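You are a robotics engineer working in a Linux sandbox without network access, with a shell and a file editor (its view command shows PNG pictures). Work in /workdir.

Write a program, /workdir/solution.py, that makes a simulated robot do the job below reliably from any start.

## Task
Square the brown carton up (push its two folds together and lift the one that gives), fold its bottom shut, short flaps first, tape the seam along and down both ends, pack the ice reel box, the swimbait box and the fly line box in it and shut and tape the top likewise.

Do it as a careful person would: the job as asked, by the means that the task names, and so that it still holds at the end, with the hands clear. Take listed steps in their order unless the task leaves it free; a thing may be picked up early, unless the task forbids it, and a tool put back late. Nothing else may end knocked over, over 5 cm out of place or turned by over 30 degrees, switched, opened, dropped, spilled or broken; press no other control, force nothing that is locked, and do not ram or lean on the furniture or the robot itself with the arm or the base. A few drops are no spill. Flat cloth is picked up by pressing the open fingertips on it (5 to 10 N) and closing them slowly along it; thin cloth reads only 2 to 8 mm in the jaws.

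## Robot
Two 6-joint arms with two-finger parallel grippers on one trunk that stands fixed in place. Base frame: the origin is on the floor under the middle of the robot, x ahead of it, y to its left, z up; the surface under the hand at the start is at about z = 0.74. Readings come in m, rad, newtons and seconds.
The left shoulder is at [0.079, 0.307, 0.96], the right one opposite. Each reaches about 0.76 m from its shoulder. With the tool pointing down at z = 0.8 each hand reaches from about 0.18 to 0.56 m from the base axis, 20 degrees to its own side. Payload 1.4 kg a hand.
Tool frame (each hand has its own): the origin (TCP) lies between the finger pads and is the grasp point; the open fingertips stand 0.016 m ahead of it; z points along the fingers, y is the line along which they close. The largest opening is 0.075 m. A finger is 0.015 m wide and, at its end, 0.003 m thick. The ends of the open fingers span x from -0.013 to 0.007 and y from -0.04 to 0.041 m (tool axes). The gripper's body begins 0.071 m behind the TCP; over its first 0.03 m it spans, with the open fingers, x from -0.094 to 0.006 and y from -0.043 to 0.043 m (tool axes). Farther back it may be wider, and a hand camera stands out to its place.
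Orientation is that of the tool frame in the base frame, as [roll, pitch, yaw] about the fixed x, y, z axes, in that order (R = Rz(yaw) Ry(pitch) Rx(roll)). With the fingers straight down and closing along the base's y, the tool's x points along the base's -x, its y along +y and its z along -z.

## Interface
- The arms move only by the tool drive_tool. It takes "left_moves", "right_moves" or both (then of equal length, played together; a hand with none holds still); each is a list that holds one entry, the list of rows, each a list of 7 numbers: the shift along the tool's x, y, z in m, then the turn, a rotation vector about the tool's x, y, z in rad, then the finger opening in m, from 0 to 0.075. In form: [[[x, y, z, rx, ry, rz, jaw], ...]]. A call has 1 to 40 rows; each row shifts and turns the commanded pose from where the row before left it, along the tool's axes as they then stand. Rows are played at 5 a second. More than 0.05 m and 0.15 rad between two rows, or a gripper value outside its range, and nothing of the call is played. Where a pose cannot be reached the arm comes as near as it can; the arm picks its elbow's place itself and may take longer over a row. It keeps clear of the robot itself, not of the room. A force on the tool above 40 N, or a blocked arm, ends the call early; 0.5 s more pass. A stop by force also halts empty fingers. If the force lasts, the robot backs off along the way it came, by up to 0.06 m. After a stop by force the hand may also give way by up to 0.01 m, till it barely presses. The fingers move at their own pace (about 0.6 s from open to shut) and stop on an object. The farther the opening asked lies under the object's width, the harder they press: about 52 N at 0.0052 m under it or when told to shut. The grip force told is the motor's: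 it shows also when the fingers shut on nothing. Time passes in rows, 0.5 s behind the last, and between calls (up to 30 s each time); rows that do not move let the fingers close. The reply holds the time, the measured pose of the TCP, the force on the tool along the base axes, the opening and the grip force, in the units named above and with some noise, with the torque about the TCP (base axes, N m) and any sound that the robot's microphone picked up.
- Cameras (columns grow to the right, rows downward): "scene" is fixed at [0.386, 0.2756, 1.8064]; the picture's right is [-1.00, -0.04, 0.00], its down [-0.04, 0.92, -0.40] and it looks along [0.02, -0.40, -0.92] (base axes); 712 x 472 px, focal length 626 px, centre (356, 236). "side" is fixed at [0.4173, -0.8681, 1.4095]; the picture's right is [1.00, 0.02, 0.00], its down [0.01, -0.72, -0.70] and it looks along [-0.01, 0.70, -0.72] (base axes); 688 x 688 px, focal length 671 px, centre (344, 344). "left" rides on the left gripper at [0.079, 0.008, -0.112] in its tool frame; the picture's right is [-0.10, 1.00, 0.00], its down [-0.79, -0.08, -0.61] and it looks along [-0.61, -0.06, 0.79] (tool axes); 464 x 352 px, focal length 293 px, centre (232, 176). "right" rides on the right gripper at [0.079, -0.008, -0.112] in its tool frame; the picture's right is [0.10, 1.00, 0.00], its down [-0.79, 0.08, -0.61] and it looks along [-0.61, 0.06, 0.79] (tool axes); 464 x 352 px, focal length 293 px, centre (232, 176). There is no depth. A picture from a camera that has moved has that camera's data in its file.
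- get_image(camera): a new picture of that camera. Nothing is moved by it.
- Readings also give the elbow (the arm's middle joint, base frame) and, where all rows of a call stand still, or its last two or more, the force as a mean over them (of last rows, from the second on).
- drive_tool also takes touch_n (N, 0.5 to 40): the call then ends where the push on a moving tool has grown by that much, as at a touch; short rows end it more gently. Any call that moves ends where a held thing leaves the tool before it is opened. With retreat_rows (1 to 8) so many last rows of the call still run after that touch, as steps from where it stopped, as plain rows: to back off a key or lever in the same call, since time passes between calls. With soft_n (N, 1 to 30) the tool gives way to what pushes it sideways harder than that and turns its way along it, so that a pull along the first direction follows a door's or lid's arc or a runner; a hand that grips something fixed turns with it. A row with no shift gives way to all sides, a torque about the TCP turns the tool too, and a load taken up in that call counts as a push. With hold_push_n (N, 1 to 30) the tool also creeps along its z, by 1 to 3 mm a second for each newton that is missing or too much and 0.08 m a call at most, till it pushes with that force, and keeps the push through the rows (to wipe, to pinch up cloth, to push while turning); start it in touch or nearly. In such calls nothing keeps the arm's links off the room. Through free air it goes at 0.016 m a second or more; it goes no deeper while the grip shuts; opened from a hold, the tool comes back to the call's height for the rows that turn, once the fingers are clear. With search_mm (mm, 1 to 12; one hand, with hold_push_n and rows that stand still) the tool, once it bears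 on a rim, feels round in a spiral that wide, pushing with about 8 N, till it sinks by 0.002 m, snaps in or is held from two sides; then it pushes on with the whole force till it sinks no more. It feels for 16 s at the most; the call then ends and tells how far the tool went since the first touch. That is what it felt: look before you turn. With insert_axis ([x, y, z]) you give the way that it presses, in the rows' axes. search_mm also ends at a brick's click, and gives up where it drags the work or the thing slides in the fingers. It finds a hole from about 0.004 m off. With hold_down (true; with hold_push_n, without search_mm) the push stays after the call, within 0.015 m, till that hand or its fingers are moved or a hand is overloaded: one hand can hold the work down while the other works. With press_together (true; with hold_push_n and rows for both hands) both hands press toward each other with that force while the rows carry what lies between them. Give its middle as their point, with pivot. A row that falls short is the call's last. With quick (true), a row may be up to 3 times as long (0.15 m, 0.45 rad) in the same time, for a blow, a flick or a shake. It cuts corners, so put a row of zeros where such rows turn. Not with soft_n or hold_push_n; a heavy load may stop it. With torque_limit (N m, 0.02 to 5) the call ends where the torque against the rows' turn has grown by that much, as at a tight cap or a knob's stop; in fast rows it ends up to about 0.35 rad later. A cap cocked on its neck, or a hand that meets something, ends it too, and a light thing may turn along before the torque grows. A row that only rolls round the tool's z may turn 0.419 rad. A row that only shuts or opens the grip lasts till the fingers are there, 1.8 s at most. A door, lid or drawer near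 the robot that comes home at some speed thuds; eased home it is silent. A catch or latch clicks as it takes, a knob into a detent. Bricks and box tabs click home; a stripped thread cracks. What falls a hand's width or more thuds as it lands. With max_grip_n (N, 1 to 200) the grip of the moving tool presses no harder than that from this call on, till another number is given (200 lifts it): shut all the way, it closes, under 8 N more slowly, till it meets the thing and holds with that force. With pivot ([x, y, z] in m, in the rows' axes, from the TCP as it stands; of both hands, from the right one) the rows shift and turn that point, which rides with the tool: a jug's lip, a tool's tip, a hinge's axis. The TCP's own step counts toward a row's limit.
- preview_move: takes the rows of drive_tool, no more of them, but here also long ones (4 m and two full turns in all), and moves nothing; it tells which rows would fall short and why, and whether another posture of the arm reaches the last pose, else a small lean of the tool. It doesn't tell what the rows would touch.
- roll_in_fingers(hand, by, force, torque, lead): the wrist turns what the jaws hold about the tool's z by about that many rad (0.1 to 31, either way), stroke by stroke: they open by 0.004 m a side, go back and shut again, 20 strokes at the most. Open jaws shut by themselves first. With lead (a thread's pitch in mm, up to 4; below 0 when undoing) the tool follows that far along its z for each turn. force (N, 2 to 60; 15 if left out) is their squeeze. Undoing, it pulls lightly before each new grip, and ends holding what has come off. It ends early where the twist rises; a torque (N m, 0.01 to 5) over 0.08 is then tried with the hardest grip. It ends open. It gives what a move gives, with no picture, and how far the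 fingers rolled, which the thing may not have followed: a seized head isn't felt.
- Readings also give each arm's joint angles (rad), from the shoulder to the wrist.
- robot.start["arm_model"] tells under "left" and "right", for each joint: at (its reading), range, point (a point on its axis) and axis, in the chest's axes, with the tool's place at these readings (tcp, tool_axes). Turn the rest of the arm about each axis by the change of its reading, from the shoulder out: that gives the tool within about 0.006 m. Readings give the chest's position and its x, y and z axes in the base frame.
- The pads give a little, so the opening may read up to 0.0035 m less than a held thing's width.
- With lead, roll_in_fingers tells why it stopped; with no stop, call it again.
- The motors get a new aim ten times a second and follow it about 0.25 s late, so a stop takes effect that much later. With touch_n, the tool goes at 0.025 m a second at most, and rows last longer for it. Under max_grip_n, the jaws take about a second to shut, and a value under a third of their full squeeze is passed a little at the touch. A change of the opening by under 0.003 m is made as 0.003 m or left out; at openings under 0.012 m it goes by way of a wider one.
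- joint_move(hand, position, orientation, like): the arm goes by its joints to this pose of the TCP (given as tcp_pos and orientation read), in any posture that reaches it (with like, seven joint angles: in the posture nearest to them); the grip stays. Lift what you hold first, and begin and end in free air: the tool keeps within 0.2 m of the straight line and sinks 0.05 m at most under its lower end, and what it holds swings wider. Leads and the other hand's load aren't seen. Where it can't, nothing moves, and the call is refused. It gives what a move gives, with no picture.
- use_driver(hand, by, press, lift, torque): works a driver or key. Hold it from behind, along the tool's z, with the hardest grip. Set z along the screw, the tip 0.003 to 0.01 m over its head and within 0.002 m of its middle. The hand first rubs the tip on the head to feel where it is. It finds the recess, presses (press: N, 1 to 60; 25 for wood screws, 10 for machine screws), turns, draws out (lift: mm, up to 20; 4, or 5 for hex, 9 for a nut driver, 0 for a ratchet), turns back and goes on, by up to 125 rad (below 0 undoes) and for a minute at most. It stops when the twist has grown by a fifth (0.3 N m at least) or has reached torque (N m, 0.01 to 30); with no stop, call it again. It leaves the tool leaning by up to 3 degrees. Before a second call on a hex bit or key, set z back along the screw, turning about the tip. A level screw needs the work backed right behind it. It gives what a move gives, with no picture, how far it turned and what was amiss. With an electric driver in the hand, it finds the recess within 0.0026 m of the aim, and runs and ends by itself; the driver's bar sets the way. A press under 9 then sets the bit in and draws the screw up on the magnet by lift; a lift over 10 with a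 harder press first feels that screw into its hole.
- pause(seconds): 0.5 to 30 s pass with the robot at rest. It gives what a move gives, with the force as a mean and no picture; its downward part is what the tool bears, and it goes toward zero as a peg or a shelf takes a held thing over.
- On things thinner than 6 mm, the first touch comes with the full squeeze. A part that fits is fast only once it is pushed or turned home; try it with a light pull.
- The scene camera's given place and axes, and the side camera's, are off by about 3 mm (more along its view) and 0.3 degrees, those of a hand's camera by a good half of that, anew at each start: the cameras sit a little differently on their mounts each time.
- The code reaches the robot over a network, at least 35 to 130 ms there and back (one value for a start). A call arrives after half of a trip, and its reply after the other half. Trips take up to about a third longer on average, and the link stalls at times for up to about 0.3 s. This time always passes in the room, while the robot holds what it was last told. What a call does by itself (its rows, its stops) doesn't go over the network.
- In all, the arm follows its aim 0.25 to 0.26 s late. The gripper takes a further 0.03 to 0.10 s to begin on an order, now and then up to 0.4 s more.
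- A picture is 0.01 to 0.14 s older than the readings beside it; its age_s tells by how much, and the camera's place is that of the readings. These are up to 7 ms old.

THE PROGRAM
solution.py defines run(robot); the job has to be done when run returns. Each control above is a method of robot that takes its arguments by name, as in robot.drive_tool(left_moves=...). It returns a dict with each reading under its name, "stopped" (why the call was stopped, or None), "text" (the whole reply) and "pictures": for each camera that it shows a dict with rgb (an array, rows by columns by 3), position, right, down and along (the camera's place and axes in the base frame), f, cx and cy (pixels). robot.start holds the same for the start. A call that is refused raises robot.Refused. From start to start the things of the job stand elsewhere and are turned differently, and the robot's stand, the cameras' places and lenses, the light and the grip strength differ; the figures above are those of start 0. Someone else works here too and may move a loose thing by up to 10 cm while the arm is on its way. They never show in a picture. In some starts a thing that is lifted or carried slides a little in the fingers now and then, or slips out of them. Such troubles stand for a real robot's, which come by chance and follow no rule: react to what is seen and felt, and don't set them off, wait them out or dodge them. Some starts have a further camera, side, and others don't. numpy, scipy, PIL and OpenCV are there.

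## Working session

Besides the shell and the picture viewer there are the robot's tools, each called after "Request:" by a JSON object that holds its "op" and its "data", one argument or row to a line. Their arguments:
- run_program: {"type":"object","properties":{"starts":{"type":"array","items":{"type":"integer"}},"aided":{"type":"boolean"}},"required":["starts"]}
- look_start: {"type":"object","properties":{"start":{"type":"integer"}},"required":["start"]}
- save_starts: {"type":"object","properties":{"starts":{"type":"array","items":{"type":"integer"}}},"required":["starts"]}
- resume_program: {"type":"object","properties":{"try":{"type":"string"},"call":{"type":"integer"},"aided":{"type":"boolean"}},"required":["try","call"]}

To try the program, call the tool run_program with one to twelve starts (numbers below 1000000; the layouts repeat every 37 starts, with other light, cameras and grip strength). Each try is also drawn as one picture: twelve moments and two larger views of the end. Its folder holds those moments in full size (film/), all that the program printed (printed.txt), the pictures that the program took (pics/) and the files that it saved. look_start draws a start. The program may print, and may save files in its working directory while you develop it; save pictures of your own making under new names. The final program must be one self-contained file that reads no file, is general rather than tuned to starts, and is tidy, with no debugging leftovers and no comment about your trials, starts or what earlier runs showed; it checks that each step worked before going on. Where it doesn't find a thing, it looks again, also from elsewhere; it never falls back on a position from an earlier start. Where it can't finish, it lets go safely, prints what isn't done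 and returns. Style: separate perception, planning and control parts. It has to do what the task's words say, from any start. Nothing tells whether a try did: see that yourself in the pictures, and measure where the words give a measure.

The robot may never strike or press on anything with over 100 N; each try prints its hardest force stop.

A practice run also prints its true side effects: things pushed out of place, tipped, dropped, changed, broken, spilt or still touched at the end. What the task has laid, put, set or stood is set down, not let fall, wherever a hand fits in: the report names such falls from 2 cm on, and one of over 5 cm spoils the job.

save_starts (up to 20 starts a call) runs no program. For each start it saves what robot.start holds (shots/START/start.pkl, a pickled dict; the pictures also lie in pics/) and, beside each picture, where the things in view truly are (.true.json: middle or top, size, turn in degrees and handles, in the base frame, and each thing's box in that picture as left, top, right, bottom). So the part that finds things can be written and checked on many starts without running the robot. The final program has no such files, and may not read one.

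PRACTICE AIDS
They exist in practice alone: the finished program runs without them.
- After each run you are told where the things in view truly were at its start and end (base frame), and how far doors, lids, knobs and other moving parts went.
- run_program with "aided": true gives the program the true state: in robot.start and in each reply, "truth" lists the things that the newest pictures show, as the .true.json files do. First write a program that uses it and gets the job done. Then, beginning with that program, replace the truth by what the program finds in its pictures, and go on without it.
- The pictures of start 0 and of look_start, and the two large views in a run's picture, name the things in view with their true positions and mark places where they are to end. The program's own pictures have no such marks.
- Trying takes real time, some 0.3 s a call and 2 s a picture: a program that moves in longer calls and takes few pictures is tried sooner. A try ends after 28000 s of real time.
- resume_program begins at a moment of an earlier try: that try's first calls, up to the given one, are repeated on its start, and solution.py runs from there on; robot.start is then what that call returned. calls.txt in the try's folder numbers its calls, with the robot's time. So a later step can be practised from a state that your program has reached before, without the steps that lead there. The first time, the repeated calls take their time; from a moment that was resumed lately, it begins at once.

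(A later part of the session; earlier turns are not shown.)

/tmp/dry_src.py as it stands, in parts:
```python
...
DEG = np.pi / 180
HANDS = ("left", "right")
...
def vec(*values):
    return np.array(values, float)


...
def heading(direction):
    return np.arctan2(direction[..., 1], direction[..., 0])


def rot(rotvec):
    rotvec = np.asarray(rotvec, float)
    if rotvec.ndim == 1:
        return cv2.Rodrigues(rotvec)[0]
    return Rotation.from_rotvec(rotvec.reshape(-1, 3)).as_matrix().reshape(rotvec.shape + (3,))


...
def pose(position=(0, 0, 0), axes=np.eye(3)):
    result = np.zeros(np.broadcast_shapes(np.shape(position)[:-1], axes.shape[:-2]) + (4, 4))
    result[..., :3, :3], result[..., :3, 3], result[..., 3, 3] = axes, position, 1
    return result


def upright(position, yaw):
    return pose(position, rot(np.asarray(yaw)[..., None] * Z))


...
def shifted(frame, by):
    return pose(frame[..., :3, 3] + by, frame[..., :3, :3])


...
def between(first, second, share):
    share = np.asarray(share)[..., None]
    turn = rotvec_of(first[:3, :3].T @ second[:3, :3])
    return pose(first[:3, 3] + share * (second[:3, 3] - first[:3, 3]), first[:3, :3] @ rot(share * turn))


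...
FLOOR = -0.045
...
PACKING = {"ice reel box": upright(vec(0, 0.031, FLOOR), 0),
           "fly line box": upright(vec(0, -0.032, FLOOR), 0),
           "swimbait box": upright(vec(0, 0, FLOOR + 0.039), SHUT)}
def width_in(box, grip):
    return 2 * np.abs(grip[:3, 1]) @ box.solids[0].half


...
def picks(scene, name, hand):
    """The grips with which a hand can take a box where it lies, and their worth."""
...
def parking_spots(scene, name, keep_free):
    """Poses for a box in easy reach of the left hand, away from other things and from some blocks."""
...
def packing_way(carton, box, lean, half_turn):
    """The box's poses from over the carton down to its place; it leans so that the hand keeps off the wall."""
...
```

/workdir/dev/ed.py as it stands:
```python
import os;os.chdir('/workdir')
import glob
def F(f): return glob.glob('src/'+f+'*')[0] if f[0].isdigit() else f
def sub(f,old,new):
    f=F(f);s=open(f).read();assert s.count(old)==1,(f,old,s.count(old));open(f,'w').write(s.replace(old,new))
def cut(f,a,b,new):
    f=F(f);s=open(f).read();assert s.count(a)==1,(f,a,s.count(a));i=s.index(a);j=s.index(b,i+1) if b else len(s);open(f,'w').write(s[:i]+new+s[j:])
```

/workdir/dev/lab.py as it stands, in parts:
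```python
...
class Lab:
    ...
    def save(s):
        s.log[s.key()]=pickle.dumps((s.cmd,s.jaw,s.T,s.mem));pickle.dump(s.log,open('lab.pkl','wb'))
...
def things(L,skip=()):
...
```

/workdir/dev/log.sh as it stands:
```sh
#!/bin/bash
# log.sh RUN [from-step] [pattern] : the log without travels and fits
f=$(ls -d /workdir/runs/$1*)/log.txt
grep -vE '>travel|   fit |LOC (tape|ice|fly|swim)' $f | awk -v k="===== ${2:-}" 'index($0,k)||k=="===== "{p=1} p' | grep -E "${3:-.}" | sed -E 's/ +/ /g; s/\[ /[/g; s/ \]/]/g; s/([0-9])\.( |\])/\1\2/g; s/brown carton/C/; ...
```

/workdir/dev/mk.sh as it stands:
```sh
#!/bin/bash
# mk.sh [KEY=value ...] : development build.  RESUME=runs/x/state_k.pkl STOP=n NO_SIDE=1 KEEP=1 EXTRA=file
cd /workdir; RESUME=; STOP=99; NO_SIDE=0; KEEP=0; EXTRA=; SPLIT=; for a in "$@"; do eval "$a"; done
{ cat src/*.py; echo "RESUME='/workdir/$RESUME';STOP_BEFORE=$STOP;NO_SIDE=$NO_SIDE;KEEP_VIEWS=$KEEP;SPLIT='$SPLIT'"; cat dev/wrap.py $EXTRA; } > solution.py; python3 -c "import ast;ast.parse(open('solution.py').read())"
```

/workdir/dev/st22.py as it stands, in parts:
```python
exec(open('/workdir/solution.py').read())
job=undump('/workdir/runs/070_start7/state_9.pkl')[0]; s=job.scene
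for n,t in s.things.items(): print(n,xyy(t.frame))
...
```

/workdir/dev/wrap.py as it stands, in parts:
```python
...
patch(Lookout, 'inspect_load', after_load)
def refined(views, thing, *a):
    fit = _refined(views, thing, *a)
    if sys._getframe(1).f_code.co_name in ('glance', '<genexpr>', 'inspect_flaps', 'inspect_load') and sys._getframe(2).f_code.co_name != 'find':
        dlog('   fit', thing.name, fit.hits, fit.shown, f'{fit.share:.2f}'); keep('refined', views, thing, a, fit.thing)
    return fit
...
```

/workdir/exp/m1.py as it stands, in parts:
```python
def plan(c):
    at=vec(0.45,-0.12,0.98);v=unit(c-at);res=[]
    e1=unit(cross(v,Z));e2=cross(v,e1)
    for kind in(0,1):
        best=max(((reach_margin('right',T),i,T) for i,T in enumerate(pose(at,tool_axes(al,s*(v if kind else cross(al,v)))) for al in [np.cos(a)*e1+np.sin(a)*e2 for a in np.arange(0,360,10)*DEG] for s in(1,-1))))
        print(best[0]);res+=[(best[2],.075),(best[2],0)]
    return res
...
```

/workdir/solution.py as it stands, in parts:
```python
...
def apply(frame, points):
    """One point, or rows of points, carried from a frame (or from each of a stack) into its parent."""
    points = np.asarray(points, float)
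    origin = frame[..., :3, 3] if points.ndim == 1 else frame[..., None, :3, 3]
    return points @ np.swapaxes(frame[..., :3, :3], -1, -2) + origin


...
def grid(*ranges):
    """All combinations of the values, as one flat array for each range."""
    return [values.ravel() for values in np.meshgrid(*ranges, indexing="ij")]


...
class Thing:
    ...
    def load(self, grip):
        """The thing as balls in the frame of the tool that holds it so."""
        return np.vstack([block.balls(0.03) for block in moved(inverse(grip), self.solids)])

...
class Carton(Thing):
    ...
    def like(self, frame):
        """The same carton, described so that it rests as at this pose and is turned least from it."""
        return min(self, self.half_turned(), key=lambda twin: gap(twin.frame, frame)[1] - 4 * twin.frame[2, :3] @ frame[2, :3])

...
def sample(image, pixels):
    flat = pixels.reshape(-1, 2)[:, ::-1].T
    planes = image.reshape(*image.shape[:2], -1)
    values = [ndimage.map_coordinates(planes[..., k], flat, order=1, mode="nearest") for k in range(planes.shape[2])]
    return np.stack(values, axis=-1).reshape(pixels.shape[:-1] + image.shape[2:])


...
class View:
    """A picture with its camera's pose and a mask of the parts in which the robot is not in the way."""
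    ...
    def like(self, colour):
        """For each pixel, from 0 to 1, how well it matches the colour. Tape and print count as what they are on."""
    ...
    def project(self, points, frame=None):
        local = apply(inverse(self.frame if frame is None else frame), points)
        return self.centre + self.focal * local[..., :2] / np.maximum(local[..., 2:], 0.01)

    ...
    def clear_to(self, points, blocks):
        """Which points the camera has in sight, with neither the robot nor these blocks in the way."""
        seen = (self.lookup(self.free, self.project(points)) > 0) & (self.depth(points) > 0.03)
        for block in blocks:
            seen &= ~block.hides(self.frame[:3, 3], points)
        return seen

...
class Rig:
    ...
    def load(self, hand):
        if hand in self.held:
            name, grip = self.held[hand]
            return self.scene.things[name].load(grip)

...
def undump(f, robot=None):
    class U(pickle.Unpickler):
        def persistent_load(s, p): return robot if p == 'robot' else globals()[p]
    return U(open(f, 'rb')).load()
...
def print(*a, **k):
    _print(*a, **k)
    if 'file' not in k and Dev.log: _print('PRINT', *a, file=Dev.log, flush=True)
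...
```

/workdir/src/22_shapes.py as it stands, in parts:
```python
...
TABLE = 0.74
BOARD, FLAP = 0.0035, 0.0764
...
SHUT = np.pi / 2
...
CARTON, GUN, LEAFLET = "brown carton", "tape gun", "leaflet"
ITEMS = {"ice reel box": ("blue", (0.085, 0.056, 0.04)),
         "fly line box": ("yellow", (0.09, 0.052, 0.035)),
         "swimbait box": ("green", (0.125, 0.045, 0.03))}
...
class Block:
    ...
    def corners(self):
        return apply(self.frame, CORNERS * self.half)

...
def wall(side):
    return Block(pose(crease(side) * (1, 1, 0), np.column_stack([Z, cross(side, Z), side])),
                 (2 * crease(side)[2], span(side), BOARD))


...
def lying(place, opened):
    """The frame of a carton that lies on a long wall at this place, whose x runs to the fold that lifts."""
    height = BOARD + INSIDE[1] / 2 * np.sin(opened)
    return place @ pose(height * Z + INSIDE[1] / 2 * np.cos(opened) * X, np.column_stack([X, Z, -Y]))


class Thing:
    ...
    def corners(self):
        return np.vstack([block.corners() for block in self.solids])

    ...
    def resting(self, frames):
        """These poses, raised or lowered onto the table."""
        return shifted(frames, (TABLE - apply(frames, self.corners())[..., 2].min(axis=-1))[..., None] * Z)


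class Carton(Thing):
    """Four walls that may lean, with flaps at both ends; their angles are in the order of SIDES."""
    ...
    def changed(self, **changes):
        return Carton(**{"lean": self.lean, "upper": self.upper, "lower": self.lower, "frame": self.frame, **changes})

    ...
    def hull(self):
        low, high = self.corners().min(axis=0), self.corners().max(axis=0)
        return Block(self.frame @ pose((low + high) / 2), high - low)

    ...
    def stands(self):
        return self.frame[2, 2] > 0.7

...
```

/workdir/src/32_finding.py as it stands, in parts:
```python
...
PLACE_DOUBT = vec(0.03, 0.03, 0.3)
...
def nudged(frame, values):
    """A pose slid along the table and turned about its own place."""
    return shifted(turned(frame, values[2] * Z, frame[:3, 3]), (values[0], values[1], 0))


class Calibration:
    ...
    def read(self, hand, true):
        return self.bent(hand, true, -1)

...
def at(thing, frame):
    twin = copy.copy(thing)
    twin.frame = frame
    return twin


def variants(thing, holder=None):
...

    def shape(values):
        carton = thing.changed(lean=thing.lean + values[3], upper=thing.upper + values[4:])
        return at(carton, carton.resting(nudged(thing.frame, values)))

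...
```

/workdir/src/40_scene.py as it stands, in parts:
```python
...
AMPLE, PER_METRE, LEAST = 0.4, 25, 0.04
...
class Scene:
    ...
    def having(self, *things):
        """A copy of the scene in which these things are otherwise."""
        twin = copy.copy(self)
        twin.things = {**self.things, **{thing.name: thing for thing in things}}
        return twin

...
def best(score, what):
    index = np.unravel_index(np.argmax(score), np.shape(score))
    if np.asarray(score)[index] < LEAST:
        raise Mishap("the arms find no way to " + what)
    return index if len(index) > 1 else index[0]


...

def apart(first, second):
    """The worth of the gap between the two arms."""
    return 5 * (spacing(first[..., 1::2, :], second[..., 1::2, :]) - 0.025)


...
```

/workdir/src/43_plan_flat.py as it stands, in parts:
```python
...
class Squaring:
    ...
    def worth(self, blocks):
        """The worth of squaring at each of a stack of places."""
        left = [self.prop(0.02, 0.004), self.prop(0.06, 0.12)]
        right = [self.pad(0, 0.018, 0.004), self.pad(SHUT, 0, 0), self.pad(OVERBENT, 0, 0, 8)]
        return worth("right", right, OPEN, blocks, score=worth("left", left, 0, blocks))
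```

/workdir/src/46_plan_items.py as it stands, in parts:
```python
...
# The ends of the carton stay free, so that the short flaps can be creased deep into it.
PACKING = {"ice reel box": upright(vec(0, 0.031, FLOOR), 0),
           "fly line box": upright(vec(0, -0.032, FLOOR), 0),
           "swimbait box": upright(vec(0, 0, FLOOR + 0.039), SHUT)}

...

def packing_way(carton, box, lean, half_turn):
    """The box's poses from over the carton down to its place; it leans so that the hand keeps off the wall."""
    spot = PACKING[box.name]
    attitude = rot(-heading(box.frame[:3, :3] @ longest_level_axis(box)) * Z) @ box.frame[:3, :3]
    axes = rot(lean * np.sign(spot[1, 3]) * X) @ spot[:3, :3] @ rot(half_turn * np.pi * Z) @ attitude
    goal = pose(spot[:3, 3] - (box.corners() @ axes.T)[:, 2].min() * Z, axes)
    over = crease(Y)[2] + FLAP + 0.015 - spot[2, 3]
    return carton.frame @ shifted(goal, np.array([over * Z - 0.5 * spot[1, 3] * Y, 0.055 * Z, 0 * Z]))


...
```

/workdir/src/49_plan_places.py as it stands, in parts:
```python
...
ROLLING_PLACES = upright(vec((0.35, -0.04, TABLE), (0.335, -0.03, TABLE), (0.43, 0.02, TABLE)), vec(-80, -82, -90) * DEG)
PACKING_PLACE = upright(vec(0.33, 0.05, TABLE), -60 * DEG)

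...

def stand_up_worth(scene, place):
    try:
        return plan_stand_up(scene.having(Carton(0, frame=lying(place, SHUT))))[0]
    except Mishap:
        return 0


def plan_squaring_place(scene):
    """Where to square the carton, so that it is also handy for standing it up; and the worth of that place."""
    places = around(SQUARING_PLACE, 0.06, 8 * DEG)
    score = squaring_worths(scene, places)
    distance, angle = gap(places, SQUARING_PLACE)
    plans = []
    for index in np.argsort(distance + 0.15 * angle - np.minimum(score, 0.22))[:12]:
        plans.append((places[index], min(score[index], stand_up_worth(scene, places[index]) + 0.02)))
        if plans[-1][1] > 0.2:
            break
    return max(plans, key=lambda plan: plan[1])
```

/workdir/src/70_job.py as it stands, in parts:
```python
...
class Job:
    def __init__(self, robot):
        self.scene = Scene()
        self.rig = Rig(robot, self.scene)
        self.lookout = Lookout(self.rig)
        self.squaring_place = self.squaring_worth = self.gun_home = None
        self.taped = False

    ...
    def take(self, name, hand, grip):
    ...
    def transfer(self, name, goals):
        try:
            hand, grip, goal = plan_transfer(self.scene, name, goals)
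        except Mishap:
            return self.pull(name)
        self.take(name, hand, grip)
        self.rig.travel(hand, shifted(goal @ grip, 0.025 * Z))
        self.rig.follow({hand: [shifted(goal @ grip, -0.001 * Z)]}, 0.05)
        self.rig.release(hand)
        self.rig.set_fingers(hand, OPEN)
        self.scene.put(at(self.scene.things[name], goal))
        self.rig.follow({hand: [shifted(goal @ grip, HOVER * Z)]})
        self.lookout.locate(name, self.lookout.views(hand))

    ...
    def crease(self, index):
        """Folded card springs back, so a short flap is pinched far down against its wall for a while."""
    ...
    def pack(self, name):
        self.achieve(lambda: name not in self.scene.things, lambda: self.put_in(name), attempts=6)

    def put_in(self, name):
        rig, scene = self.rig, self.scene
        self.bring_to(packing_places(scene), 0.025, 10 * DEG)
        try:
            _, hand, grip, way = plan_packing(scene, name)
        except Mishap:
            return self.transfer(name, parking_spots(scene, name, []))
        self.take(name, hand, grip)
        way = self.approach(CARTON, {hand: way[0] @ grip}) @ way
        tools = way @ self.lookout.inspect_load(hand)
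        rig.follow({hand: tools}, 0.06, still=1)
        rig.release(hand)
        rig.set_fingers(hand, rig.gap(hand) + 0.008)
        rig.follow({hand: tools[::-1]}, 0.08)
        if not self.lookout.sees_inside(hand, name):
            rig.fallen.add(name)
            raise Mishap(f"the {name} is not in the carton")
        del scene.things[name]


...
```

```bash
cd /workdir; cat > /tmp/e.py <<'EOF'
exec(open('dev/ed.py').read())
cut('32','''    def shape(values):
        carton = thing.changed(lean''','''def refined(''','''    unbent, braced = np.abs(thing.upper) < 12 * DEG, max(*thing.upper[:2], *thing.lower[:2]) > 80 * DEG
    lean, upper = thing.lean * (not braced), thing.upper * ~unbent

    def shape(values):
        carton = thing.changed(lean=lean + values[3], upper=upper + values[4:])
        return at(carton, carton.resting(nudged(thing.frame, values)))

    loose = np.select([unbent, np.abs(upper - SHUT) < 12 * DEG], [2, 1], 8) if thing.stands() else np.ones(4)
    return shape, np.concatenate([PLACE_DOUBT, np.append(2 if braced else 5 if thing.stands() else 20, loose) * DEG])


''')
sub('49','PACKING_PLACE = upright(vec(0.33, 0.05, TABLE), -60 * DEG)','PACKING_PLACE = upright(vec(0.325, 0.055, TABLE), -52 * DEG)')
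cut('46','def packing_way(',None,'''def packing_way(carton, box, lean, half_turn, level):
    """The box's poses from over the carton down to its place; it leans so that the hand keeps off the wall."""
    spot = PACKING[box.name]
    length = box.frame[:3, int(abs(box.frame[2, 0]) > 0.7)]
    attitude = rot((half_turn * np.pi - heading(length)) * Z) @ box.frame[:3, :3]
    axes = rot(lean * np.sign(spot[1, 3]) * X) @ spot[:3, :3] @ attitude
    goal = pose(spot[:3, 3] + (level - (box.corners() @ axes.T)[:, 2].min()) * Z, axes)
    over = crease(Y)[2] + FLAP + 0.015 - level
    return carton.frame @ shifted(goal, np.array([over * Z - 0.5 * spot[1, 3] * Y, 0.055 * Z, 0 * Z]))


def plan_packing(scene, name, level):
    """The worth, the hand, its grip on a box, and the box's way down to a level in the carton."""
    carton, box, plans = scene.carton, scene.things[name], []
    blocks = scene.blocks(CARTON, *ITEMS) + carton.blocks()
    for hand in HANDS:
        grips, first, costs = picks(scene, name, hand)
        leans = vec(5, 8, 11, 14) * DEG if PACKING[name][1, 3] else [0]
        for lean, half_turn in itertools.product(leans if len(grips) else (), (0, 1)):
            way = packing_way(carton, box, lean, half_turn, level)
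            tools = np.concatenate([way, [between(way[0], way[1], 0.5)]])[:, None] @ grips
            score = worth(hand, tools, width_in(box, grips[0]) + 0.006, blocks, slack=0.004, score=first)
            rating = np.where(score > LEAST, 1 + np.minimum(score, 0.25) - 0.3 * costs - 0.3 * lean, 0)
            plans.append((rating.max(), hand, grips[rating.argmax()], way))
    return plans[best(vec(0, *[plan[0] for plan in plans]), "pack the " + name) - 1]


def packing_stands(scene, name, level):
    """Poses on the table from which a box can be packed, for one that cannot be from where it lies."""
    box = scene.things[name]
    return [spot for spot in parking_spots(scene, name, [scene.carton.hull()])[::3]
            if planned_worth(plan_packing, scene.having(at(box, spot)), name, level)]
''')
sub('46','''PACKING = {"ice reel box": upright(vec(0, 0.031, FLOOR), 0),
           "fly line box": upright(vec(0, -0.032, FLOOR), 0),
           "swimbait box": upright(vec(0, 0, FLOOR + 0.039), SHUT)}''','''PACKING = {"ice reel box": upright(0.031 * Y, 0), "fly line box": upright(-0.032 * Y, 0), "swimbait box": upright(0 * Y, SHUT)}''')
sub('40','''def apart(first''','''def planned_worth(planner, *arguments):
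    """The worth of what a planner makes of its task; zero where it finds no way."""
    try:
        return planner(*arguments)[0]
    except Mishap:
        return 0


def apart(first''')
cut('49','def stand_up_worth','def plan_squaring_place','''def stand_up_worth(scene, place):
    return planned_worth(plan_stand_up, scene.having(Carton(0, frame=lying(place, SHUT))))


''')
cut('70','''        try:
            _, hand, grip, way = plan_packing''','''        self.take(name, hand, grip)
        way =''','''        level = FLOOR + (max(self.packed.values()) if len(self.packed) == 2 else 0)
        try:
            _, hand, grip, way = plan_packing(scene, name, level)
        except Mishap:
            return self.transfer(name, packing_stands(scene, name, level))
''')
sub('70','''        del scene.things[name]
''','''        box = scene.things.pop(name)
        self.packed[name] = ITEMS[name][1][np.abs(box.frame[2, :3]).argmax()]
''')
sub('70','name not in self.scene.things, lambda: self.put_in','name in self.packed, lambda: self.put_in')
sub('70','''gun_home = None
        self.taped = False''','''gun_home = None
        self.taped, self.packed = False, {}''')
EOF
python3 /tmp/e.py; dev/mk.sh
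```

```text
(no output)
```

Request:
{"op": "resume_program", "data": {
  "try": "070_start7",
  "call": 415,
  "aided": true
}}

```text
start 7: the program ran to its end; ended at 876 s after 75 calls; force stops 0; side effects: none; picture: runs/071_start7/film.png
truly, at the start (base frame, m): ice reel box middle [0.281, 0.12, 0.76], turned 81.0 degrees; brown carton inside top [0.281, -0.25, 0.818], turned -47.0 degrees; swimbait box middle [0.391, 0.06, 0.755], turned -91.0 degrees; fly line box middle [0.483, 0.015, 0.757], turned 31.0 degrees; brown carton back wall middle [0.416, -0.329, 0.751], turned to 178.0 degrees (shut 90.0, open 0.0); brown carton back bottom flap middle [0.351, -0.39, 0.751], turned to 0.0 degrees (shut 90.0, open 0.0); brown carton right wall middle [0.44, -0.355, 0.744], turned to 2.0 degrees (shut 90.0, open 0.0); brown carton right bottom flap middle [0.378, -0.413, 0.744], turned to -0.0 degrees (shut 90.0, open 0.0); brown carton back top flap middle [0.481, -0.268, 0.751], turned to 0.0 degrees (shut 90.0, open 0.0); brown carton front bottom flap middle [0.249, -0.28, 0.742], turned to 0.0 degrees (shut 90.0, open 0.0); brown carton left wall middle [0.29, -0.194, 0.748], turned to 2.0 degrees (shut 90.0, open 0.0); brown carton right top flap middle [0.502, -0.296, 0.744], turned to -0.0 degrees (shut 90.0, open 0.0); brown carton left bottom flap middle [0.228, -0.252, 0.748], turned to 0.0 degrees (shut 90.0, open 0.0); brown carton front top flap middle [0.378, -0.159, 0.742], turned to 0.0 degrees (shut 90.0, open 0.0); brown carton left top flap middle [0.352, -0.136, 0.748], turned to 0.0 degrees (shut 90.0, open 0.0); red tape gun middle [0.364, -0.596, 0.769], turned 10.0 degrees
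truly, at the end (base frame, m): brown carton middle [0.269, -0.03, 0.792], turned 126.0 degrees; ice reel box middle [0.353, 0.041, 0.767], turned 127.0 degrees; swimbait box middle [0.447, 0.243, 0.755], turned -92.0 degrees; fly line box middle [0.546, 0.218, 0.757], turned 91.0 degrees; red tape gun middle [0.476, -0.577, 0.769], turned 37.0 degrees; brown carton left wall middle [0.396, -0.072, 0.792], turned to 87.4 degrees (shut 90.0, open 0.0); brown carton left top flap middle [0.395, -0.072, 0.877], turned to 0.9 degrees (shut 90.0, open 0.0); brown carton right top flap middle [0.264, 0.107, 0.877], turned to 1.5 degrees (shut 90.0, open 0.0); carton leaflet middle [0.7, -0.201, 0.873], turned -80.0 degrees; brown carton right wall middle [0.263, 0.108, 0.792], turned to 87.4 degrees (shut 90.0, open 0.0); brown carton back top flap middle [0.389, 0.066, 0.881], turned to 0.7 degrees (shut 90.0, open 0.0); brown carton front top flap middle [0.27, -0.03, 0.881], turned to 1.2 degrees (shut 90.0, open 0.0); brown carton back wall middle [0.389, 0.066, 0.792], turned to 92.6 degrees (shut 90.0, open 0.0); brown carton front bottom flap middle [0.3, -0.008, 0.742], turned to 90.2 degrees (shut 90.0, open 0.0)
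truly, parts that move: brown carton back wall turns from 90 (shut) to 0 (open) degrees: 178 at the start, 92.6 to 178 on the way, 92.6 at the end; brown carton back bottom flap turns from 90 (shut) to 0 (open) degrees: 0 at the start, 0 to 90.3 on the way, 90.3 at the end; brown carton right wall turns from 90 (shut) to 0 (open) degrees: 2 at the start, 2 to 87.4 on the way, 87.4 at the end; brown carton right bottom flap turns from 90 (shut) to 0 (open) degrees: -0 at the start, -0 to 90 on the way, 89.9 at the end; brown carton back top flap turns from 90 (shut) to 0 (open) degrees: 0 at the start, -1.1 to 1.2 on the way, 0.7 at the end; brown carton front bottom flap turns from 90 (shut) to 0 (open) degrees: 0 at the start, 0 to 90.3 on the way, 90.2 at the end; brown carton left wall turns from 90 (shut) to 0 (open) degrees: 2 at the start, 2 to 87.4 on the way, 87.4 at the end; brown carton right top flap turns from 90 (shut) to 0 (open) degrees: -0 at the start, -0 to 1.5 on the way, 1.5 at the end
state 070_start7/state_9.pkl 3.917
trying again: right hand out of reach, approached as far as the arm can: row 7 (row 7: joint 4 at its end (1 is at the shoulder); short by 0.01 m and 0.07 rad)
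trying again: the ice reel box is not in the carton
FAILED 9 packing the ice reel box ile "solution.py", line 2181, in search
    raise Stuck(f"the {name} is nowhere to be seen")
<run_path>.Stuck: the ice reel box is nowhere to be seen
```

```bash
cd /workdir; cat src/44_* src/47_* src/48_*
```

```text
# ----------------------------------------------------------------------------------------------
# Planning: folding flaps. The carton is light and slides, so flaps are pressed from above or pinched
# ----------------------------------------------------------------------------------------------

TIP_HEEL, TIP_TOE, SLANT = vec(-0.013, 0, 0.016), vec(0.007, 0, 0.016), vec(-0.034, 0, -0.015)
PINCH_OPENING, STRADDLE = 0.03, 0.06
CREASE_MOMENT, SQUEEZE = 1.9, 5
BENDS, SPRINGS_TO, FOLDED = vec(108, 108, 83, 83) * DEG, 0.58, 48 * DEG


def both_fingers(opening):
    finger = FINGER_BALLS + (0, opening / 2, 0, 0)
    return np.vstack([finger, finger * (1, -1, 1, 1)])


def pinches(carton, flaps=range(4)):
    """Tool poses in the carton's frame that pinch an upper flap, poses clear of it to come from, and their worth."""
    turn, camera, along, depth, rising = grid(np.arange(-70, 71, 10) * DEG, vec(-1, 1), np.linspace(-1, 1, 7),
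                                              vec(0, 0.012), vec(0, 1))
    axes = tool_axes(swung(-X, Y, turn), camera[:, None] * swung(Y, X, turn))
    fingers = both_fingers(PINCH_OPENING)
    alone, grips, hovers, scores = at(carton, pose()), [], [], []
    for index in flaps:
        board = carton.solids[3 * index + 1]
        spots = depth[:, None] * X + along[:, None] * (board.half[1] - 0.022) * Y
        back = unit(1.5 * rising[:, None] * X - axes[:, :, 2])
        ways = board.frame @ placed(TIP, axes, spots + np.arange(0, 0.101, 0.01)[:, None, None] * back)
        clear = clearance(moved_balls(ways, fingers), [alone.hull()]) > 0.012
        room = np.minimum(clearance(moved_balls(ways[:6], fingers), alone.without_flap(index)).min(axis=0),
                          clearance(moved_balls(ways[0], PALM_BALLS), alone.blocks()))
        grips.append(ways[0])
        hovers.append(ways[clear.argmax(axis=0), np.arange(len(axes))])
        scores.append(clear[-1] * np.minimum(PER_METRE * room + 0.05, AMPLE) - 0.03 * np.abs(along) - 2 * depth)
    grips, hovers, scores = map(np.concatenate, (grips, hovers, scores))
    return grips[scores > 0.1], hovers[scores > 0.1], scores[scores > 0.1]


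def flatness(angle):
    """From 0 for an upright flap to 1 for one that is flat enough to be pressed from above."""
    return np.clip(angle / (50 * DEG), 0, 1)


def on_flap(side, angle, axes, along, hooked):
    """The pose that sets the shut fingertips on a flap's face or, hooked, their slanted back on its free edge."""
    out, face = swung(Z, -side, angle), swung(side, Z, angle)
    nearer = -np.sign(axes[..., 1] @ (face + Z))[..., None] * Y
    point = np.where(hooked[..., None], SLANT + 0.010 * nearer + 0.4 * flatness(angle) * (TIP_HEEL - SLANT), TIP)
    spot = crease(side) + np.where(hooked, FLAP, FLAP - 0.024)[..., None] * out + along[..., None] * cross(Z, side)
    sunk = np.max([dot(point - corner - 0.003 * nearer, face @ axes) for corner in (TIP_HEEL, TIP_TOE)], axis=0)
    return placed(point, axes, spot + (BOARD / 2 + np.maximum(sunk, 0))[..., None] * face)


class Clasp:
    """A hand's way to a hold on the carton, its opening on that way, and to what it then shuts, how hard."""

    def __init__(self, hand, tools, astride=False):
        self.hand, self.tools = hand, np.asarray(tools)
        self.opening, self.shut, self.force = (STRADDLE, 0.026, 15) if astride else (PINCH_OPENING, 0, 200)


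def plan_straddle(scene, index):
    """A way down astride an end wall, with one finger outside it and the other on its folded flap."""
    carton, side = scene.carton, SIDES[index]
    seat, across = carton.seat(index), cross(Z, side)
    tilt, camera, along = grid(np.arange(-45, 46, 3) * DEG, vec(-1, 1), np.arange(-0.03, 0.031, 0.01))
    axes = tool_axes(swung(-Z, across, tilt), camera[:, None] * across)
    spots = crease(side) - 0.015 * side + along[:, None] * across
    over, high, low = (seat @ placed(TIP, axes, spots + height * Z) for height in (0.095, 0.05, -0.037))
    beside = [block for k in LONGS for block in carton.blocks()[3 * k:3 * k + 2]] + scene.blocks(CARTON)
    ways, scores = [], []
    for hand in HANDS:
        outward = cross(unit((seat[:3, 3] - ARM_BASE[hand]) * (1, 1, 0)), Z)
        ways.append(np.array([placed(TIP, rot(18 * DEG * outward) @ over[:, :3, :3], apply(over, TIP)), high, low]))
        scores.append(worth(hand, ways[-1], STRADDLE, beside) - np.abs(along))
    hand, k = best(np.array(scores), "crease a short flap")
    return Clasp(HANDS[hand], ways[hand][:, k], astride=True)


def backings(scene, index, hand):
    """Candidate ways that set the shut fingertips on the middle of a wall, just under its flap; and their worth."""
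    carton, side, axes = scene.carton, SIDES[index], attitudes(range(20, 91, 10), 20)
    axes = axes[-axes[:, :, 2] @ side > 0.35]
    tools = shifted(on_flap(side, 0, axes, np.zeros(len(axes)), np.zeros(len(axes), bool)), -0.068 * Z)
    ways = carton.seat(index) @ np.array([shifted(tools, 0.03 * side), tools])
    body = clearance(arm_balls(hand, ways[1], 0)[:, FINGERS.stop:], [carton.hull()])
    return ways, worth(hand, ways, 0, scene.blocks(CARTON) + [TABLE_BLOCK], score=PER_METRE * body)


def folding_forces(outward, length, angles, tools, hooked):
    """The forces that bend a crease of this length, square to the finger's slant or to the flap, whichever touch."""
    slant = tools[:, :3, :3] @ (SLANT - TIP_HEEL)
    slope = np.arctan2(slant[:, 2], -slant @ outward) if hooked else SHUT
    on_edge = np.clip((SHUT - angles - slope) / (15 * DEG) + 0.5, 0, 1) * hooked
    lean = np.minimum(slope, SHUT - angles)
    lever = (FLAP - 0.024 * (1 - on_edge)) * np.sin(lean + angles)
    return -(CREASE_MOMENT * length * (1 + 0.25 * angles) / lever)[:, None] * swung(Z, outward, lean)


class Fold:
    """One hand pushes a flap over while the other backs the wall opposite. Both come from and leave to free poses."""

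    def __init__(self, strokes, comes, leaves):
        self.strokes, self.comes, self.leaves = strokes, comes, leaves


def fold_with(scene, index, hand):
    carton, side, holder = scene.carton, SIDES[index], OTHER[hand]
    seat, axes = carton.seat(index), attitudes(range(10, 81, 10), 20)
    back = axes @ (SLANT - TIP_HEEL)
    hooks, pushes = (back[:, 2] > 0.014) & (-back @ side > 0.02), (-axes[:, :, 2] @ side > 0.3) & (index in SHORTS)
    pick, along, rise = grid(np.flatnonzero(hooks | pushes), vec(-0.14, 0, 0.14) * span(side), vec(0, 30) * DEG)

    def way(angles, k=slice(None)):
        turns = [rot(rise[k][..., None] * np.clip(angle / DEG - 40, 0, 50) / 50 * cross(side, Z)) for angle in angles]
        return seat @ np.array([on_flap(side, angle, turn @ axes[pick[k]], along[k], ~pushes[pick[k]])
                                for angle, turn in zip(angles, turns)])

    def clear_of(angle, k=slice(None)):
        outward = 0.03 * seat[:3, :3] @ side + 0.06 * np.sin(angle) * Z
        return shifted(way([angle], k)[0], np.where(pushes[pick[k], None], outward, 0.04 * Z))

    first, last = carton.upper[index], BENDS[index]
    angles = np.linspace(first, last, 5)
    folding = np.concatenate([[clear_of(first), clear_of(SPRINGS_TO * last)], way(angles)])
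    others = [block for block in carton.without_flap(index) if block.frame[2, 3] > seat[2, 3] - 0.01]
    score = worth(hand, folding, 0, scene.blocks(CARTON) + others, slack=0.002)
    for tool, angle in zip(folding[2:], angles):
        body = arm_balls(hand, tool[score > 0], 0)[:, PALM.start:]
        score[score > 0] = np.minimum(score[score > 0], PER_METRE * clearance(body, moved(seat, [flap(side, angle)])))
    backing, hold = backings(scene, index ^ 1, holder)
    picks, score = best_pair({hand: folding, holder: backing[[0, 0] + [1] * len(angles)]},
                             {hand: score - np.abs(along) / 2 - rise / 50, holder: hold},
                             dict.fromkeys(HANDS, 0), "fold a flap", count=70)
    angles = np.append(first, np.linspace(first, last, 13))
    tools = way(angles, picks[hand])
    forces = folding_forces(seat[:3, :3] @ side, span(side), angles, tools, not pushes[pick[picks[hand]]])
    forces[0] = 0
    (comes, leaves), (hover, back) = folding[:2, picks[hand]], backing[:, picks[holder]]
    return Fold([Stroke(hand, tools, forces, worth=score),
                 Stroke(holder, [back] * len(angles), -forces * (1, 1, 0))],
                {hand: comes, holder: hover}, {hand: leaves, holder: hover})


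def plan_fold(scene, index):
    return best_plan(functools.partial(fold_with, scene, index), HANDS, lambda fold: fold.strokes[0].worth)


# ----------------------------------------------------------------------------------------------
# Planning: taking the tape gun up and laying it down. It is the right hand's tool
# ----------------------------------------------------------------------------------------------

GUN_OPENING, GUN_HOVER = 0.055, 0.06


def gun_grip(camera, along, rake):
    """Tool poses in the gun's frame that take the handle from the hub's side; camera is 1 where that is at the nose."""
    camera, along = np.asarray(camera)[..., None], np.asarray(along)[..., None]
    return pose(along * X + HANDLE[1] * Y - 0.008 * Z, tool_axes(swung(-Z, X, rake), camera * swung(X, Z, rake)))


def gun_grips():
    """All grips on the handle that keep off the roll, and how much speaks against each."""
    camera, along, rake = grid(vec(-1, 1), vec(-0.115, -0.09, -0.075, -0.045), np.arange(-40, 41, 10) * DEG)
    grips = gun_grip(camera, along, rake)
    hand = np.vstack([both_fingers(GUN_OPENING), PALM_BALLS])
    keep = clearance(moved_balls(grips, hand), tape_gun().solids) > 0.002
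    return grips[keep], (np.abs(along + 0.045) + 0.05 * np.abs(rake))[keep]


def gun_worth(scene, frames, grips):
    """The worth of taking or leaving the gun at these poses with these grips."""
    tools = (frames @ grips).reshape(-1, 4, 4)
    score = worth("right", [tools, shifted(tools, GUN_HOVER * Z)], GUN_OPENING, scene.blocks(GUN))
    return np.where(clearance(arm_balls("right", tools, GUN_OPENING), [TABLE_BLOCK]) > -0.001, score, 0)


def gun_spots(scene, frames, room):
    """Those poses at which the gun lies on the table and clear of other things."""
    balls = moved_balls(frames, scene.things[GUN].load(pose()))
    free = clearance(balls, scene.blocks(GUN) + TRUNK) > room
    return frames[free & (scene.inland(apply(frames, [ROLL, ROLLER, HANDLE])).min(axis=1) > 0.01)]


def gun_stands(scene, home, grip):
    """Poses beside the work from which the gun can be taken with this grip, the best first."""
    spots = spots_in((0.27, 0.56), (-0.62, -0.39), 0.025)
    frames = gun_spots(scene, scattered(home, spots, np.arange(0, 101, 12) * DEG), 0.03)
    distance, angle = gap(frames, home)
    score = gun_worth(scene, frames, grip)
    rating = np.minimum(score, 0.22) - 0.3 * distance - 0.03 * angle - np.maximum(frames[:, 1, 3] + 0.46, 0)
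    order = np.argsort(-rating)
    return frames[order[score[order] > 2 * LEAST][:60]]


def plan_gun_shift(scene, goals):
    """A grip with which the gun can be taken where it is and laid down at one of the goals; and that goal."""
    grips, costs = gun_grips()
    score = np.minimum(gun_worth(scene, scene.things[GUN].frame, grips),
                       gun_worth(scene, goals[:, None], grips).reshape(len(goals), len(grips)))
    rating = 1 + np.minimum(score, 0.2) - costs - 0.001 * np.arange(len(goals))[:, None]
    goal, grip = best(np.append(np.where(score > LEAST, rating, 0), np.zeros((1, len(grips))), axis=0), "move the " + GUN)
    return grips[grip], goals[goal]


# ----------------------------------------------------------------------------------------------
# Planning: taping. The roller goes up the end wall at +x, along the seam and down the other end wall.
# It presses only on the faces and rounds the corners freely; the left hand holds the carton meanwhile
# ----------------------------------------------------------------------------------------------

ON_END, ON_TOP = INSIDE[0] / 2 + BOARD + ROLLER_RADIUS, LID + ROLLER_RADIUS
END_PUSH, TOP_PUSH, HOLD_PUSHES, HOLD_OPENING = 6.5, 10, (20, 16), 0.03
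TAPE_END, OVER_FLAPS, OVER_TOP = -0.011, 0.07, 0.035


def roller_legs(first, last):
    """The roller's x and z, the gun's slope in degrees and the push along x and z; first and last are slopes."""
    return {
        "start": [(ON_END + 0.03, TAPE_END, first, 0, 0), (ON_END, TAPE_END, first, 0, 0),
                  (ON_END, TAPE_END, first, -END_PUSH, 0), (ON_END, 0.038, first, -END_PUSH, 0)],
        "corner": [(ON_END, 0.038, first, 0, 0), (0.135, 0.06, first, 0, 0), (0.13, 0.073, -88, 0, 1),
                   (0.104, 0.074, -82, -1, 0), (0.102, ON_TOP, -82, -1, 0), (0.102, ON_TOP, -82, 0, -TOP_PUSH),
                   (0.04, ON_TOP, -78, -1, -TOP_PUSH)],
        "seam": [(-0.03, ON_TOP, -65, -1, -TOP_PUSH), (-0.102, ON_TOP, -50, -1, -TOP_PUSH),
                 (-0.102, ON_TOP, -50, -1, 0), (-0.108, 0.07, -48, -1, 0), (-0.134, 0.068, last, -1, 0),
                 (-0.137, 0.04, last, 0, -1)],
        "end": [(-ON_END, 0.04, last, 0, -1), (-ON_END, 0.04, last, END_PUSH, -1),
                (-ON_END, TAPE_END, last, END_PUSH, -1)],
        "cut": [(-ON_END, TAPE_END, -48, END_PUSH, 0), (-ON_END - 0.005, TAPE_END - 0.002, -60, END_PUSH, 0),
                (-ON_END - 0.005, TAPE_END - 0.002, -60, 0, 0), (-ON_END - 0.035, TAPE_END + 0.01, -60, 0, 0)],
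    }


def roller_stroke(carton, grip, leg):
    x, z, slope, *push = np.array(leg, float).T
    ahead, up = swung(X, Z, slope * DEG), swung(Z, -X, slope * DEG)
    guns = placed(ROLLER, np.stack([ahead, up, cross(ahead, up)], axis=-1), np.column_stack([x, 0 * x, z]))
    forces = np.column_stack([push[0], 0 * x, push[1]]) @ carton.frame[:3, :3].T
    return Stroke("right", carton.frame @ guns @ grip, forces, apply(inverse(grip), ROLLER))


class Hold:
    """Candidate poses, in the carton's frame, in which the left fingertips lie on a spot of its shut top."""

    def __init__(self, scene, axes, spots, opening, hover, costs=0):
        self.points = np.where(axes[:, 2:, 0] > 0, TIP_HEEL, TIP_TOE)
        self.grips = placed(self.points, axes, spots + LID * Z)
        tools = scene.carton.frame @ self.grips
        score = worth("left", [tools, shifted(tools, hover * Z)], opening, scene.blocks(CARTON, GUN))
        balls = arm_balls("left", tools, opening)
        body = clearance(balls[:, PALM.start:], [scene.carton.folded(range(4), SHUT).hull()])
        self.score = np.minimum(score, PER_METRE * (body - 0.004)) - costs
        self.good = np.argsort(-self.score)[:np.clip(np.sum(self.score > 0), 1, 250)]
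        self.balls = balls[self.good]

    def beside(self, other_arm):
        """The worth, pose and touching point of the best candidate, given all that the other arm sweeps."""
        score = np.minimum(self.score[self.good], apart(self.balls, other_arm))
        score += 0.05 * self.score[self.good]
        return score.max(), self.grips[self.good[score.argmax()]], self.points[self.good[score.argmax()]]


def seam_hold(scene):
    """The open fingers stand astride the seam, so that each closes one long flap."""
    tilt, camera, along = grid(np.arange(0, 71, 5) * DEG, vec(-1, 1), vec(-0.075, -0.06, -0.045))
    axes = tool_axes(swung(-Z, X, tilt), camera[:, None] * swung(X, Z, tilt))
    return Hold(scene, axes, along[:, None] * X, 0.05, OVER_FLAPS)


def top_hold(scene):
    """Both fingertips press on the top, so that the carton does not slide away from the roller."""
    tilt, azimuth, camera, x, y = grid(np.arange(10, 71, 10) * DEG, np.arange(0, 360, 15) * DEG, vec(-1, 1),
                                       vec(-0.03, 0, 0.03, 0.06), vec(0, 0.03, 0.05))
    axes = tool_axes(swung(-Z, swung(X, Y, azimuth), tilt), camera[:, None] * swung(swung(X, Y, azimuth), Z, tilt))
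    return Hold(scene, axes, np.column_stack([x, y, 0 * x]), HOLD_OPENING, OVER_TOP, 0.4 * y + 0.3 * np.abs(x))


class Taping:
    """The grip on the gun, its slopes at both ends and the left hand's two holds, for the carton as it stands."""

    def __init__(self, scene, grips=None):
        self.scene, self.load = scene, scene.things[GUN].load
        self.blocks = scene.blocks(CARTON, GUN) + [TABLE_BLOCK]
        grips = gun_grip(np.ones(3), np.full(3, -0.045), vec(0, 10, 20) * DEG) if grips is None else grips
        holds, plans = (seam_hold(scene), top_hold(scene)), []
        for grip in grips:
            start = max((self.rated(grip, first, 0, ["start", "corner"], holds[0]) for first in (-86, -92, -100)),
                        key=lambda plan: plan[0])
            end = max((self.rated(grip, 0, last, ["end", "cut"], holds[1]) for last in (-40, -35, -30)),
                      key=lambda plan: plan[0] + 0.003 * plan[2])
            rest = self.rated(grip, 0, end[2], ["seam"])[0]
            plans.append((min(start[0], end[0], rest) + 0.05 * (start[0] + end[0]), grip, start, end))
        self.worth, self.grip, start, end = plans[best(vec(*[plan[0] for plan in plans]), "tape the seam")]
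        self.legs, self.holds = roller_legs(start[1], end[2]), (start[3], end[3])

    def rated(self, grip, first, last, names, hold=None):
        legs = roller_legs(first, last)
        tools = roller_stroke(self.scene.carton, grip, sum((legs[name] for name in names), [])).tools
        score = worth("right", tools[:, None], 0.022, self.blocks, self.load(grip))[0]
        if hold is None or score < LEAST:
            return score, first, last, None
        swept = arm_balls("right", tools[[0, len(tools) // 2, -1]], 0.022, self.load(grip)[::2])
        held, *touch = hold.beside(swept[:, PALM.start:].reshape(-1, 4))
        return min(score, held), first, last, touch

    def stroke(self, name):
        return roller_stroke(self.scene.carton, self.grip, self.legs[name])

    def pressed(self, index, heights, pushes):
        """A stroke of the left hand through some heights over one of its holds."""
        grip, point = self.holds[index]
        tools = shifted(self.scene.carton.frame @ grip, vec(*heights)[:, None] * Z)
        return Stroke("left", tools, -vec(*pushes)[:, None] * Z, point)

    def backed(self, name):
        """A leg down the far end, with the hold that takes up most of the roller's sideways push."""
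        roller = self.stroke(name)
        hold = self.pressed(1, [0] * len(roller.tools), [HOLD_PUSHES[1]] * len(roller.tools))
        hold.forces = hold.forces - 0.6 * roller.forces * (1, 1, 0)
        return roller, hold

    def left_over_top(self, index, tool):
        """How far the left fingertips of a tool at this pose are over the shut carton's top."""
        return apply(inverse(self.scene.carton.frame) @ tool, self.holds[index][1])[2] - LID
```

```bash
cd /workdir; sed -n '408,418p' runs/070_start7/calls.txt | cut -c1-120; head -1 runs/070_start7/state_9.key; W=200 dev/log.sh 071 9 | grep -vE "find " | head -40; ls runs/071*/pics | grep png | tr '\n' ' '
```

```text
408 751.5 s get_image
409 753.9 s drive_tool
410 754.0 s get_image
411 754.1 s get_image
412 754.2 s get_image
413 759.1 s pause
414 764.6 s drive_tool
415 764.6 s get_image
416 764.8 s get_image
417 764.9 s get_image
418 766.8 s drive_tool
7.590999999999999970e-01
[416 766s] ===== 9 packing the ice reel box real=1
[417 771s] ! [right hand out of reach, approached as far as the arm can: row 7 (row 7: joint 4 at its end (1 is at the shoulder); short by 0.01 m and 0.07 rad)]
PRINT trying again: right hand out of reach, approached as far as the arm can: row 7 (row 7: joint 4 at its end (1 is at the shoulder); short by 0.01 m and 0.07 rad)
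[422 778s] LOC C (.442,.044,.792,-93) [sc, si] err[0.4 4.1 0.4] -0.2d lean1.8 up[0 -1 1 0] w87 b 90? 90 90? 90? t 2? 2 1 1? @.365,.042,.792 y87 t90
[427 787s] LOC C (.442,.044,.792,-93) [sc, si, ri] err[0.2 3.8 0.4] -0.2d lean1.5 up[1 0 1 0] w87 b 90 90 90 90 t 2 2 1 1 @.365,.042,.792 y87 t90
[428 789s] clasp:2423 | r[.424 -.069 .888] e[1 -2 0] 0.7d F[-1 0 0] g31 w87 b 90 90 90 90 t 2 2 1 1 @.365,.042,.792 y87 t90
[429 791s] fingers right 2.6mm 56.4N
[430 794s] pinch_carry:2436 | r[.388 -0.08 0.89] e[4 1 0] 1.1d F[0 2 0] g3 f6:ltf-5 w87 b 90 90 90 90 t 1 2 1 1 @.270,-.030,.794 y126 t90
[431 794s] pinch_carry:2437 | r[.387 -.081 .888] e[3 1 1] 1.1d F[-2 -1 2] g3 f1:ltf-4 w87 b 90 90 90 90 t 1 2 1 1 @.269,-.030,.793 y126 t90
[432 796s] fingers right 29.6mm 0.1N
[433 797s] pinch_carry:2440 | r[.347 -.113 .948] e[2 1 -1] 0.8d F[1 1 -1] g30 w87 b 90 90 90 90 t 1 2 1 1 @.269,-.031,.792 y126 t90
[439 802s] LOC C (.329,.021,.792,-53) [le, sc, si] err[-1.1 5.1 0.4] +0.5d lean1.2 up[0 0 1 1] w87 b 90 90? 90 90 t 1 2 1 1 @.269,-.031,.792 y126 t90
[444 807s] take:2335 | l[.323 .254 .774] e[0 0 2] 0.2d F[1 1 1] g75 f1:ice+0 w87 b 90 90? 90 90 t 1 2 1 1 @.269,-.031,.792 y126 t90
[445 810s] fingers left 55.9mm 13.2N
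[446 811s] take:2341 | l[.321 .254 .797] e[-1 1 -1] 0.3d F[0 0 -2] g56 held[-5 -5 1] w87 b 90 90? 90 90 t 1 2 1 1 @.269,-.031,.792 y126 t90
[451 820s] LOC C (.328,.023,.792,-54) [sc, si, le] err[-1.9 8.3 0.4] +0.3d lean0.6 up[0 0 0 4] w87 b 90 90? 90 90 t 1 2 1 1 @.269,-.031,.792 y126 t90
[454 820s] LOAD ice reel box [-.007 0 .014] [-.051 0 -.999] err[0.7 -5 -1.5] 
[455 825s] put_in:2619 | l[.354 .036 .788] e[-1 1 1] 0.7d F[-2 2 1] g56 P16:rtf+1 held[-2 -3 -1] w87 b 90 90? 90 90 t 1 2 1 1 @.269,-.031,.792 y126 t90
[456 827s] MOVED ice reel box [.351, .039, .774] 128.0 -> [.352, 0.04, .767] 127.0 0
[456 827s] fingers left 64.0mm 0.1N
[457 830s] put_in:2622 | l[.341 .026 .973] e[-2 0 0] 0.5d F[-1 2 0] g64 w87 b 90 90? 90 90 t 1 2 1 1 @.269,-.030,.792 y126 t90
PRINT trying again: the ice reel box is not in the carton
[469 842s] LOC C (.329,.021,.792,-53) [sc, si] err[-0.1 2.8 0.4] +0.7d lean1.8 up[0 1 0 0] w87 b 90? 90 90? 90? t 1? 2 1? 1 @.269,-.030,.792 y126 t90
Traceback (most recent call last):
 File "solution.py", line 2296, in achieve
 act()
 ~~~^^
 File "solution.py", line 2606, in <lambda>
 self.achieve(lambda: name in self.packed, lambda: self.put_in(name), attempts=6)
 ~~~~~~~~~~~^^^^^^
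 File "solution.py", line 2625, in put_in
 raise Mishap(f"the {name} is not in the carton")
<run_path>.Mishap: the ice reel box is not in the carton
During handling of the above exception, another exception occurred:
Traceback (most recent call last):
 File "solution.py", line 2791, in run
 try: step()
 ~~~~^^
 File "solution.py", line 2606, in pack
 self.achieve(lambda: name in self.packed, lambda: self.put_in(name), attempts=6)
471_scene.png 477_scene.png 478_side.png 481_scene.png 482_side.png 483_right.png 490_scene.png 491_side.png 493_left.png 494_scene.png 495_side.png 497_scene.png 498_side.png 499_left.png 505_scene.png 506_side.png 507_left.png 508_scene.png 509_side.png 510_left.png 514_left.png 516_left.png 518_left.png 520_left.png 522_left.png 524_scene.png 525_side.png 526_scene.png 527_side.png 529_right.png 531_left.png 534_left.png 536_right.png 538_left.png 540_right.png 542_left.png 544_right.png 546_right.png 
```

```bash
cd /workdir; cat > dev/at.sh <<'EOF'
#!/bin/bash
# at.sh RUN STEP : the call at which to resume
d=$(ls -d /workdir/runs/$1*); python3 - "$d" "$2" <<'E'
import sys
d,k=sys.argv[1:]; t=1000*float(open(f'{d}/state_{k}.key').readline())
L=[l.split() for l in open(d+'/calls.txt')]; L=[l for l in L if len(l)>3 and l[3]=='pause']
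print(d.split('/')[-1],k,min(L,key=lambda l:abs(float(l[1])-t)))
E
EOF
chmod +x dev/at.sh; dev/at.sh 070 9; cat > dev/st23.py <<'EOF'
exec(open('/workdir/solution.py').read())
import json
from PIL import Image
job=undump('/workdir/runs/070_start7/state_9.pkl')[0]; s=job.scene
def pic(run,n):
    p=json.load(open(f'/workdir/runs/{run}/pics/{n}.json')); p['rgb']=np.array(Image.open(f'/workdir/runs/{run}/pics/{n}.png').convert('RGB')); return p
c=at(s.carton,s.carton.resting(upright(vec(.329,.021,0),-53*DEG)))
points = apply(c.frame, np.column_stack(grid(np.arange(-9, 10) / 100, np.arange(-6, 7) / 100, [0])))
ims=[]
for n in ('514_left','516_left','518_left'):
    v=View('left',pic('071_start7',n),job.rig.calibration,[])
    px=v.project(points); cl=v.clear_to(points,c.blocks()); lk=sample(v.like('blue'),px)
    print(n,cl.sum(),(lk>.5).sum())
    im=v.rgb.astype(np.uint8).copy()
    for p,k in zip(px,cl): cv2.circle(im,tuple(int(x) for x in p),1,(0,255,0) if k else (255,0,0))
    ims.append(np.vstack([im,np.repeat((255*v.like('blue'))[...,None],3,2).astype(np.uint8)]))
    m=(v.chroma[...,1]>0)&(v.light<.45)&(v.chroma[...,0]<0); print(np.percentile(v.chroma[m],[10,50,90],axis=0).T,np.percentile(v.light[m],[10,50,90]))
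Image.fromarray(np.hstack(ims)).save('/workdir/v/m.jpg')
EOF
python3 dev/st23.py
```

```text
070_start7 9 ['413', '759.1', 's', 'pause']
514_left 173 5
[[-0.179 -0.117 -0.031]
 [ 0.2    0.29   0.34 ]] [0.235 0.279 0.332]
516_left 228 4
[[-0.208 -0.087 -0.008]
 [ 0.023  0.28   0.369]] [0.234 0.26  0.308]
518_left 228 6
[[-0.203 -0.093 -0.008]
 [ 0.022  0.28   0.378]] [0.236 0.259 0.307]
```

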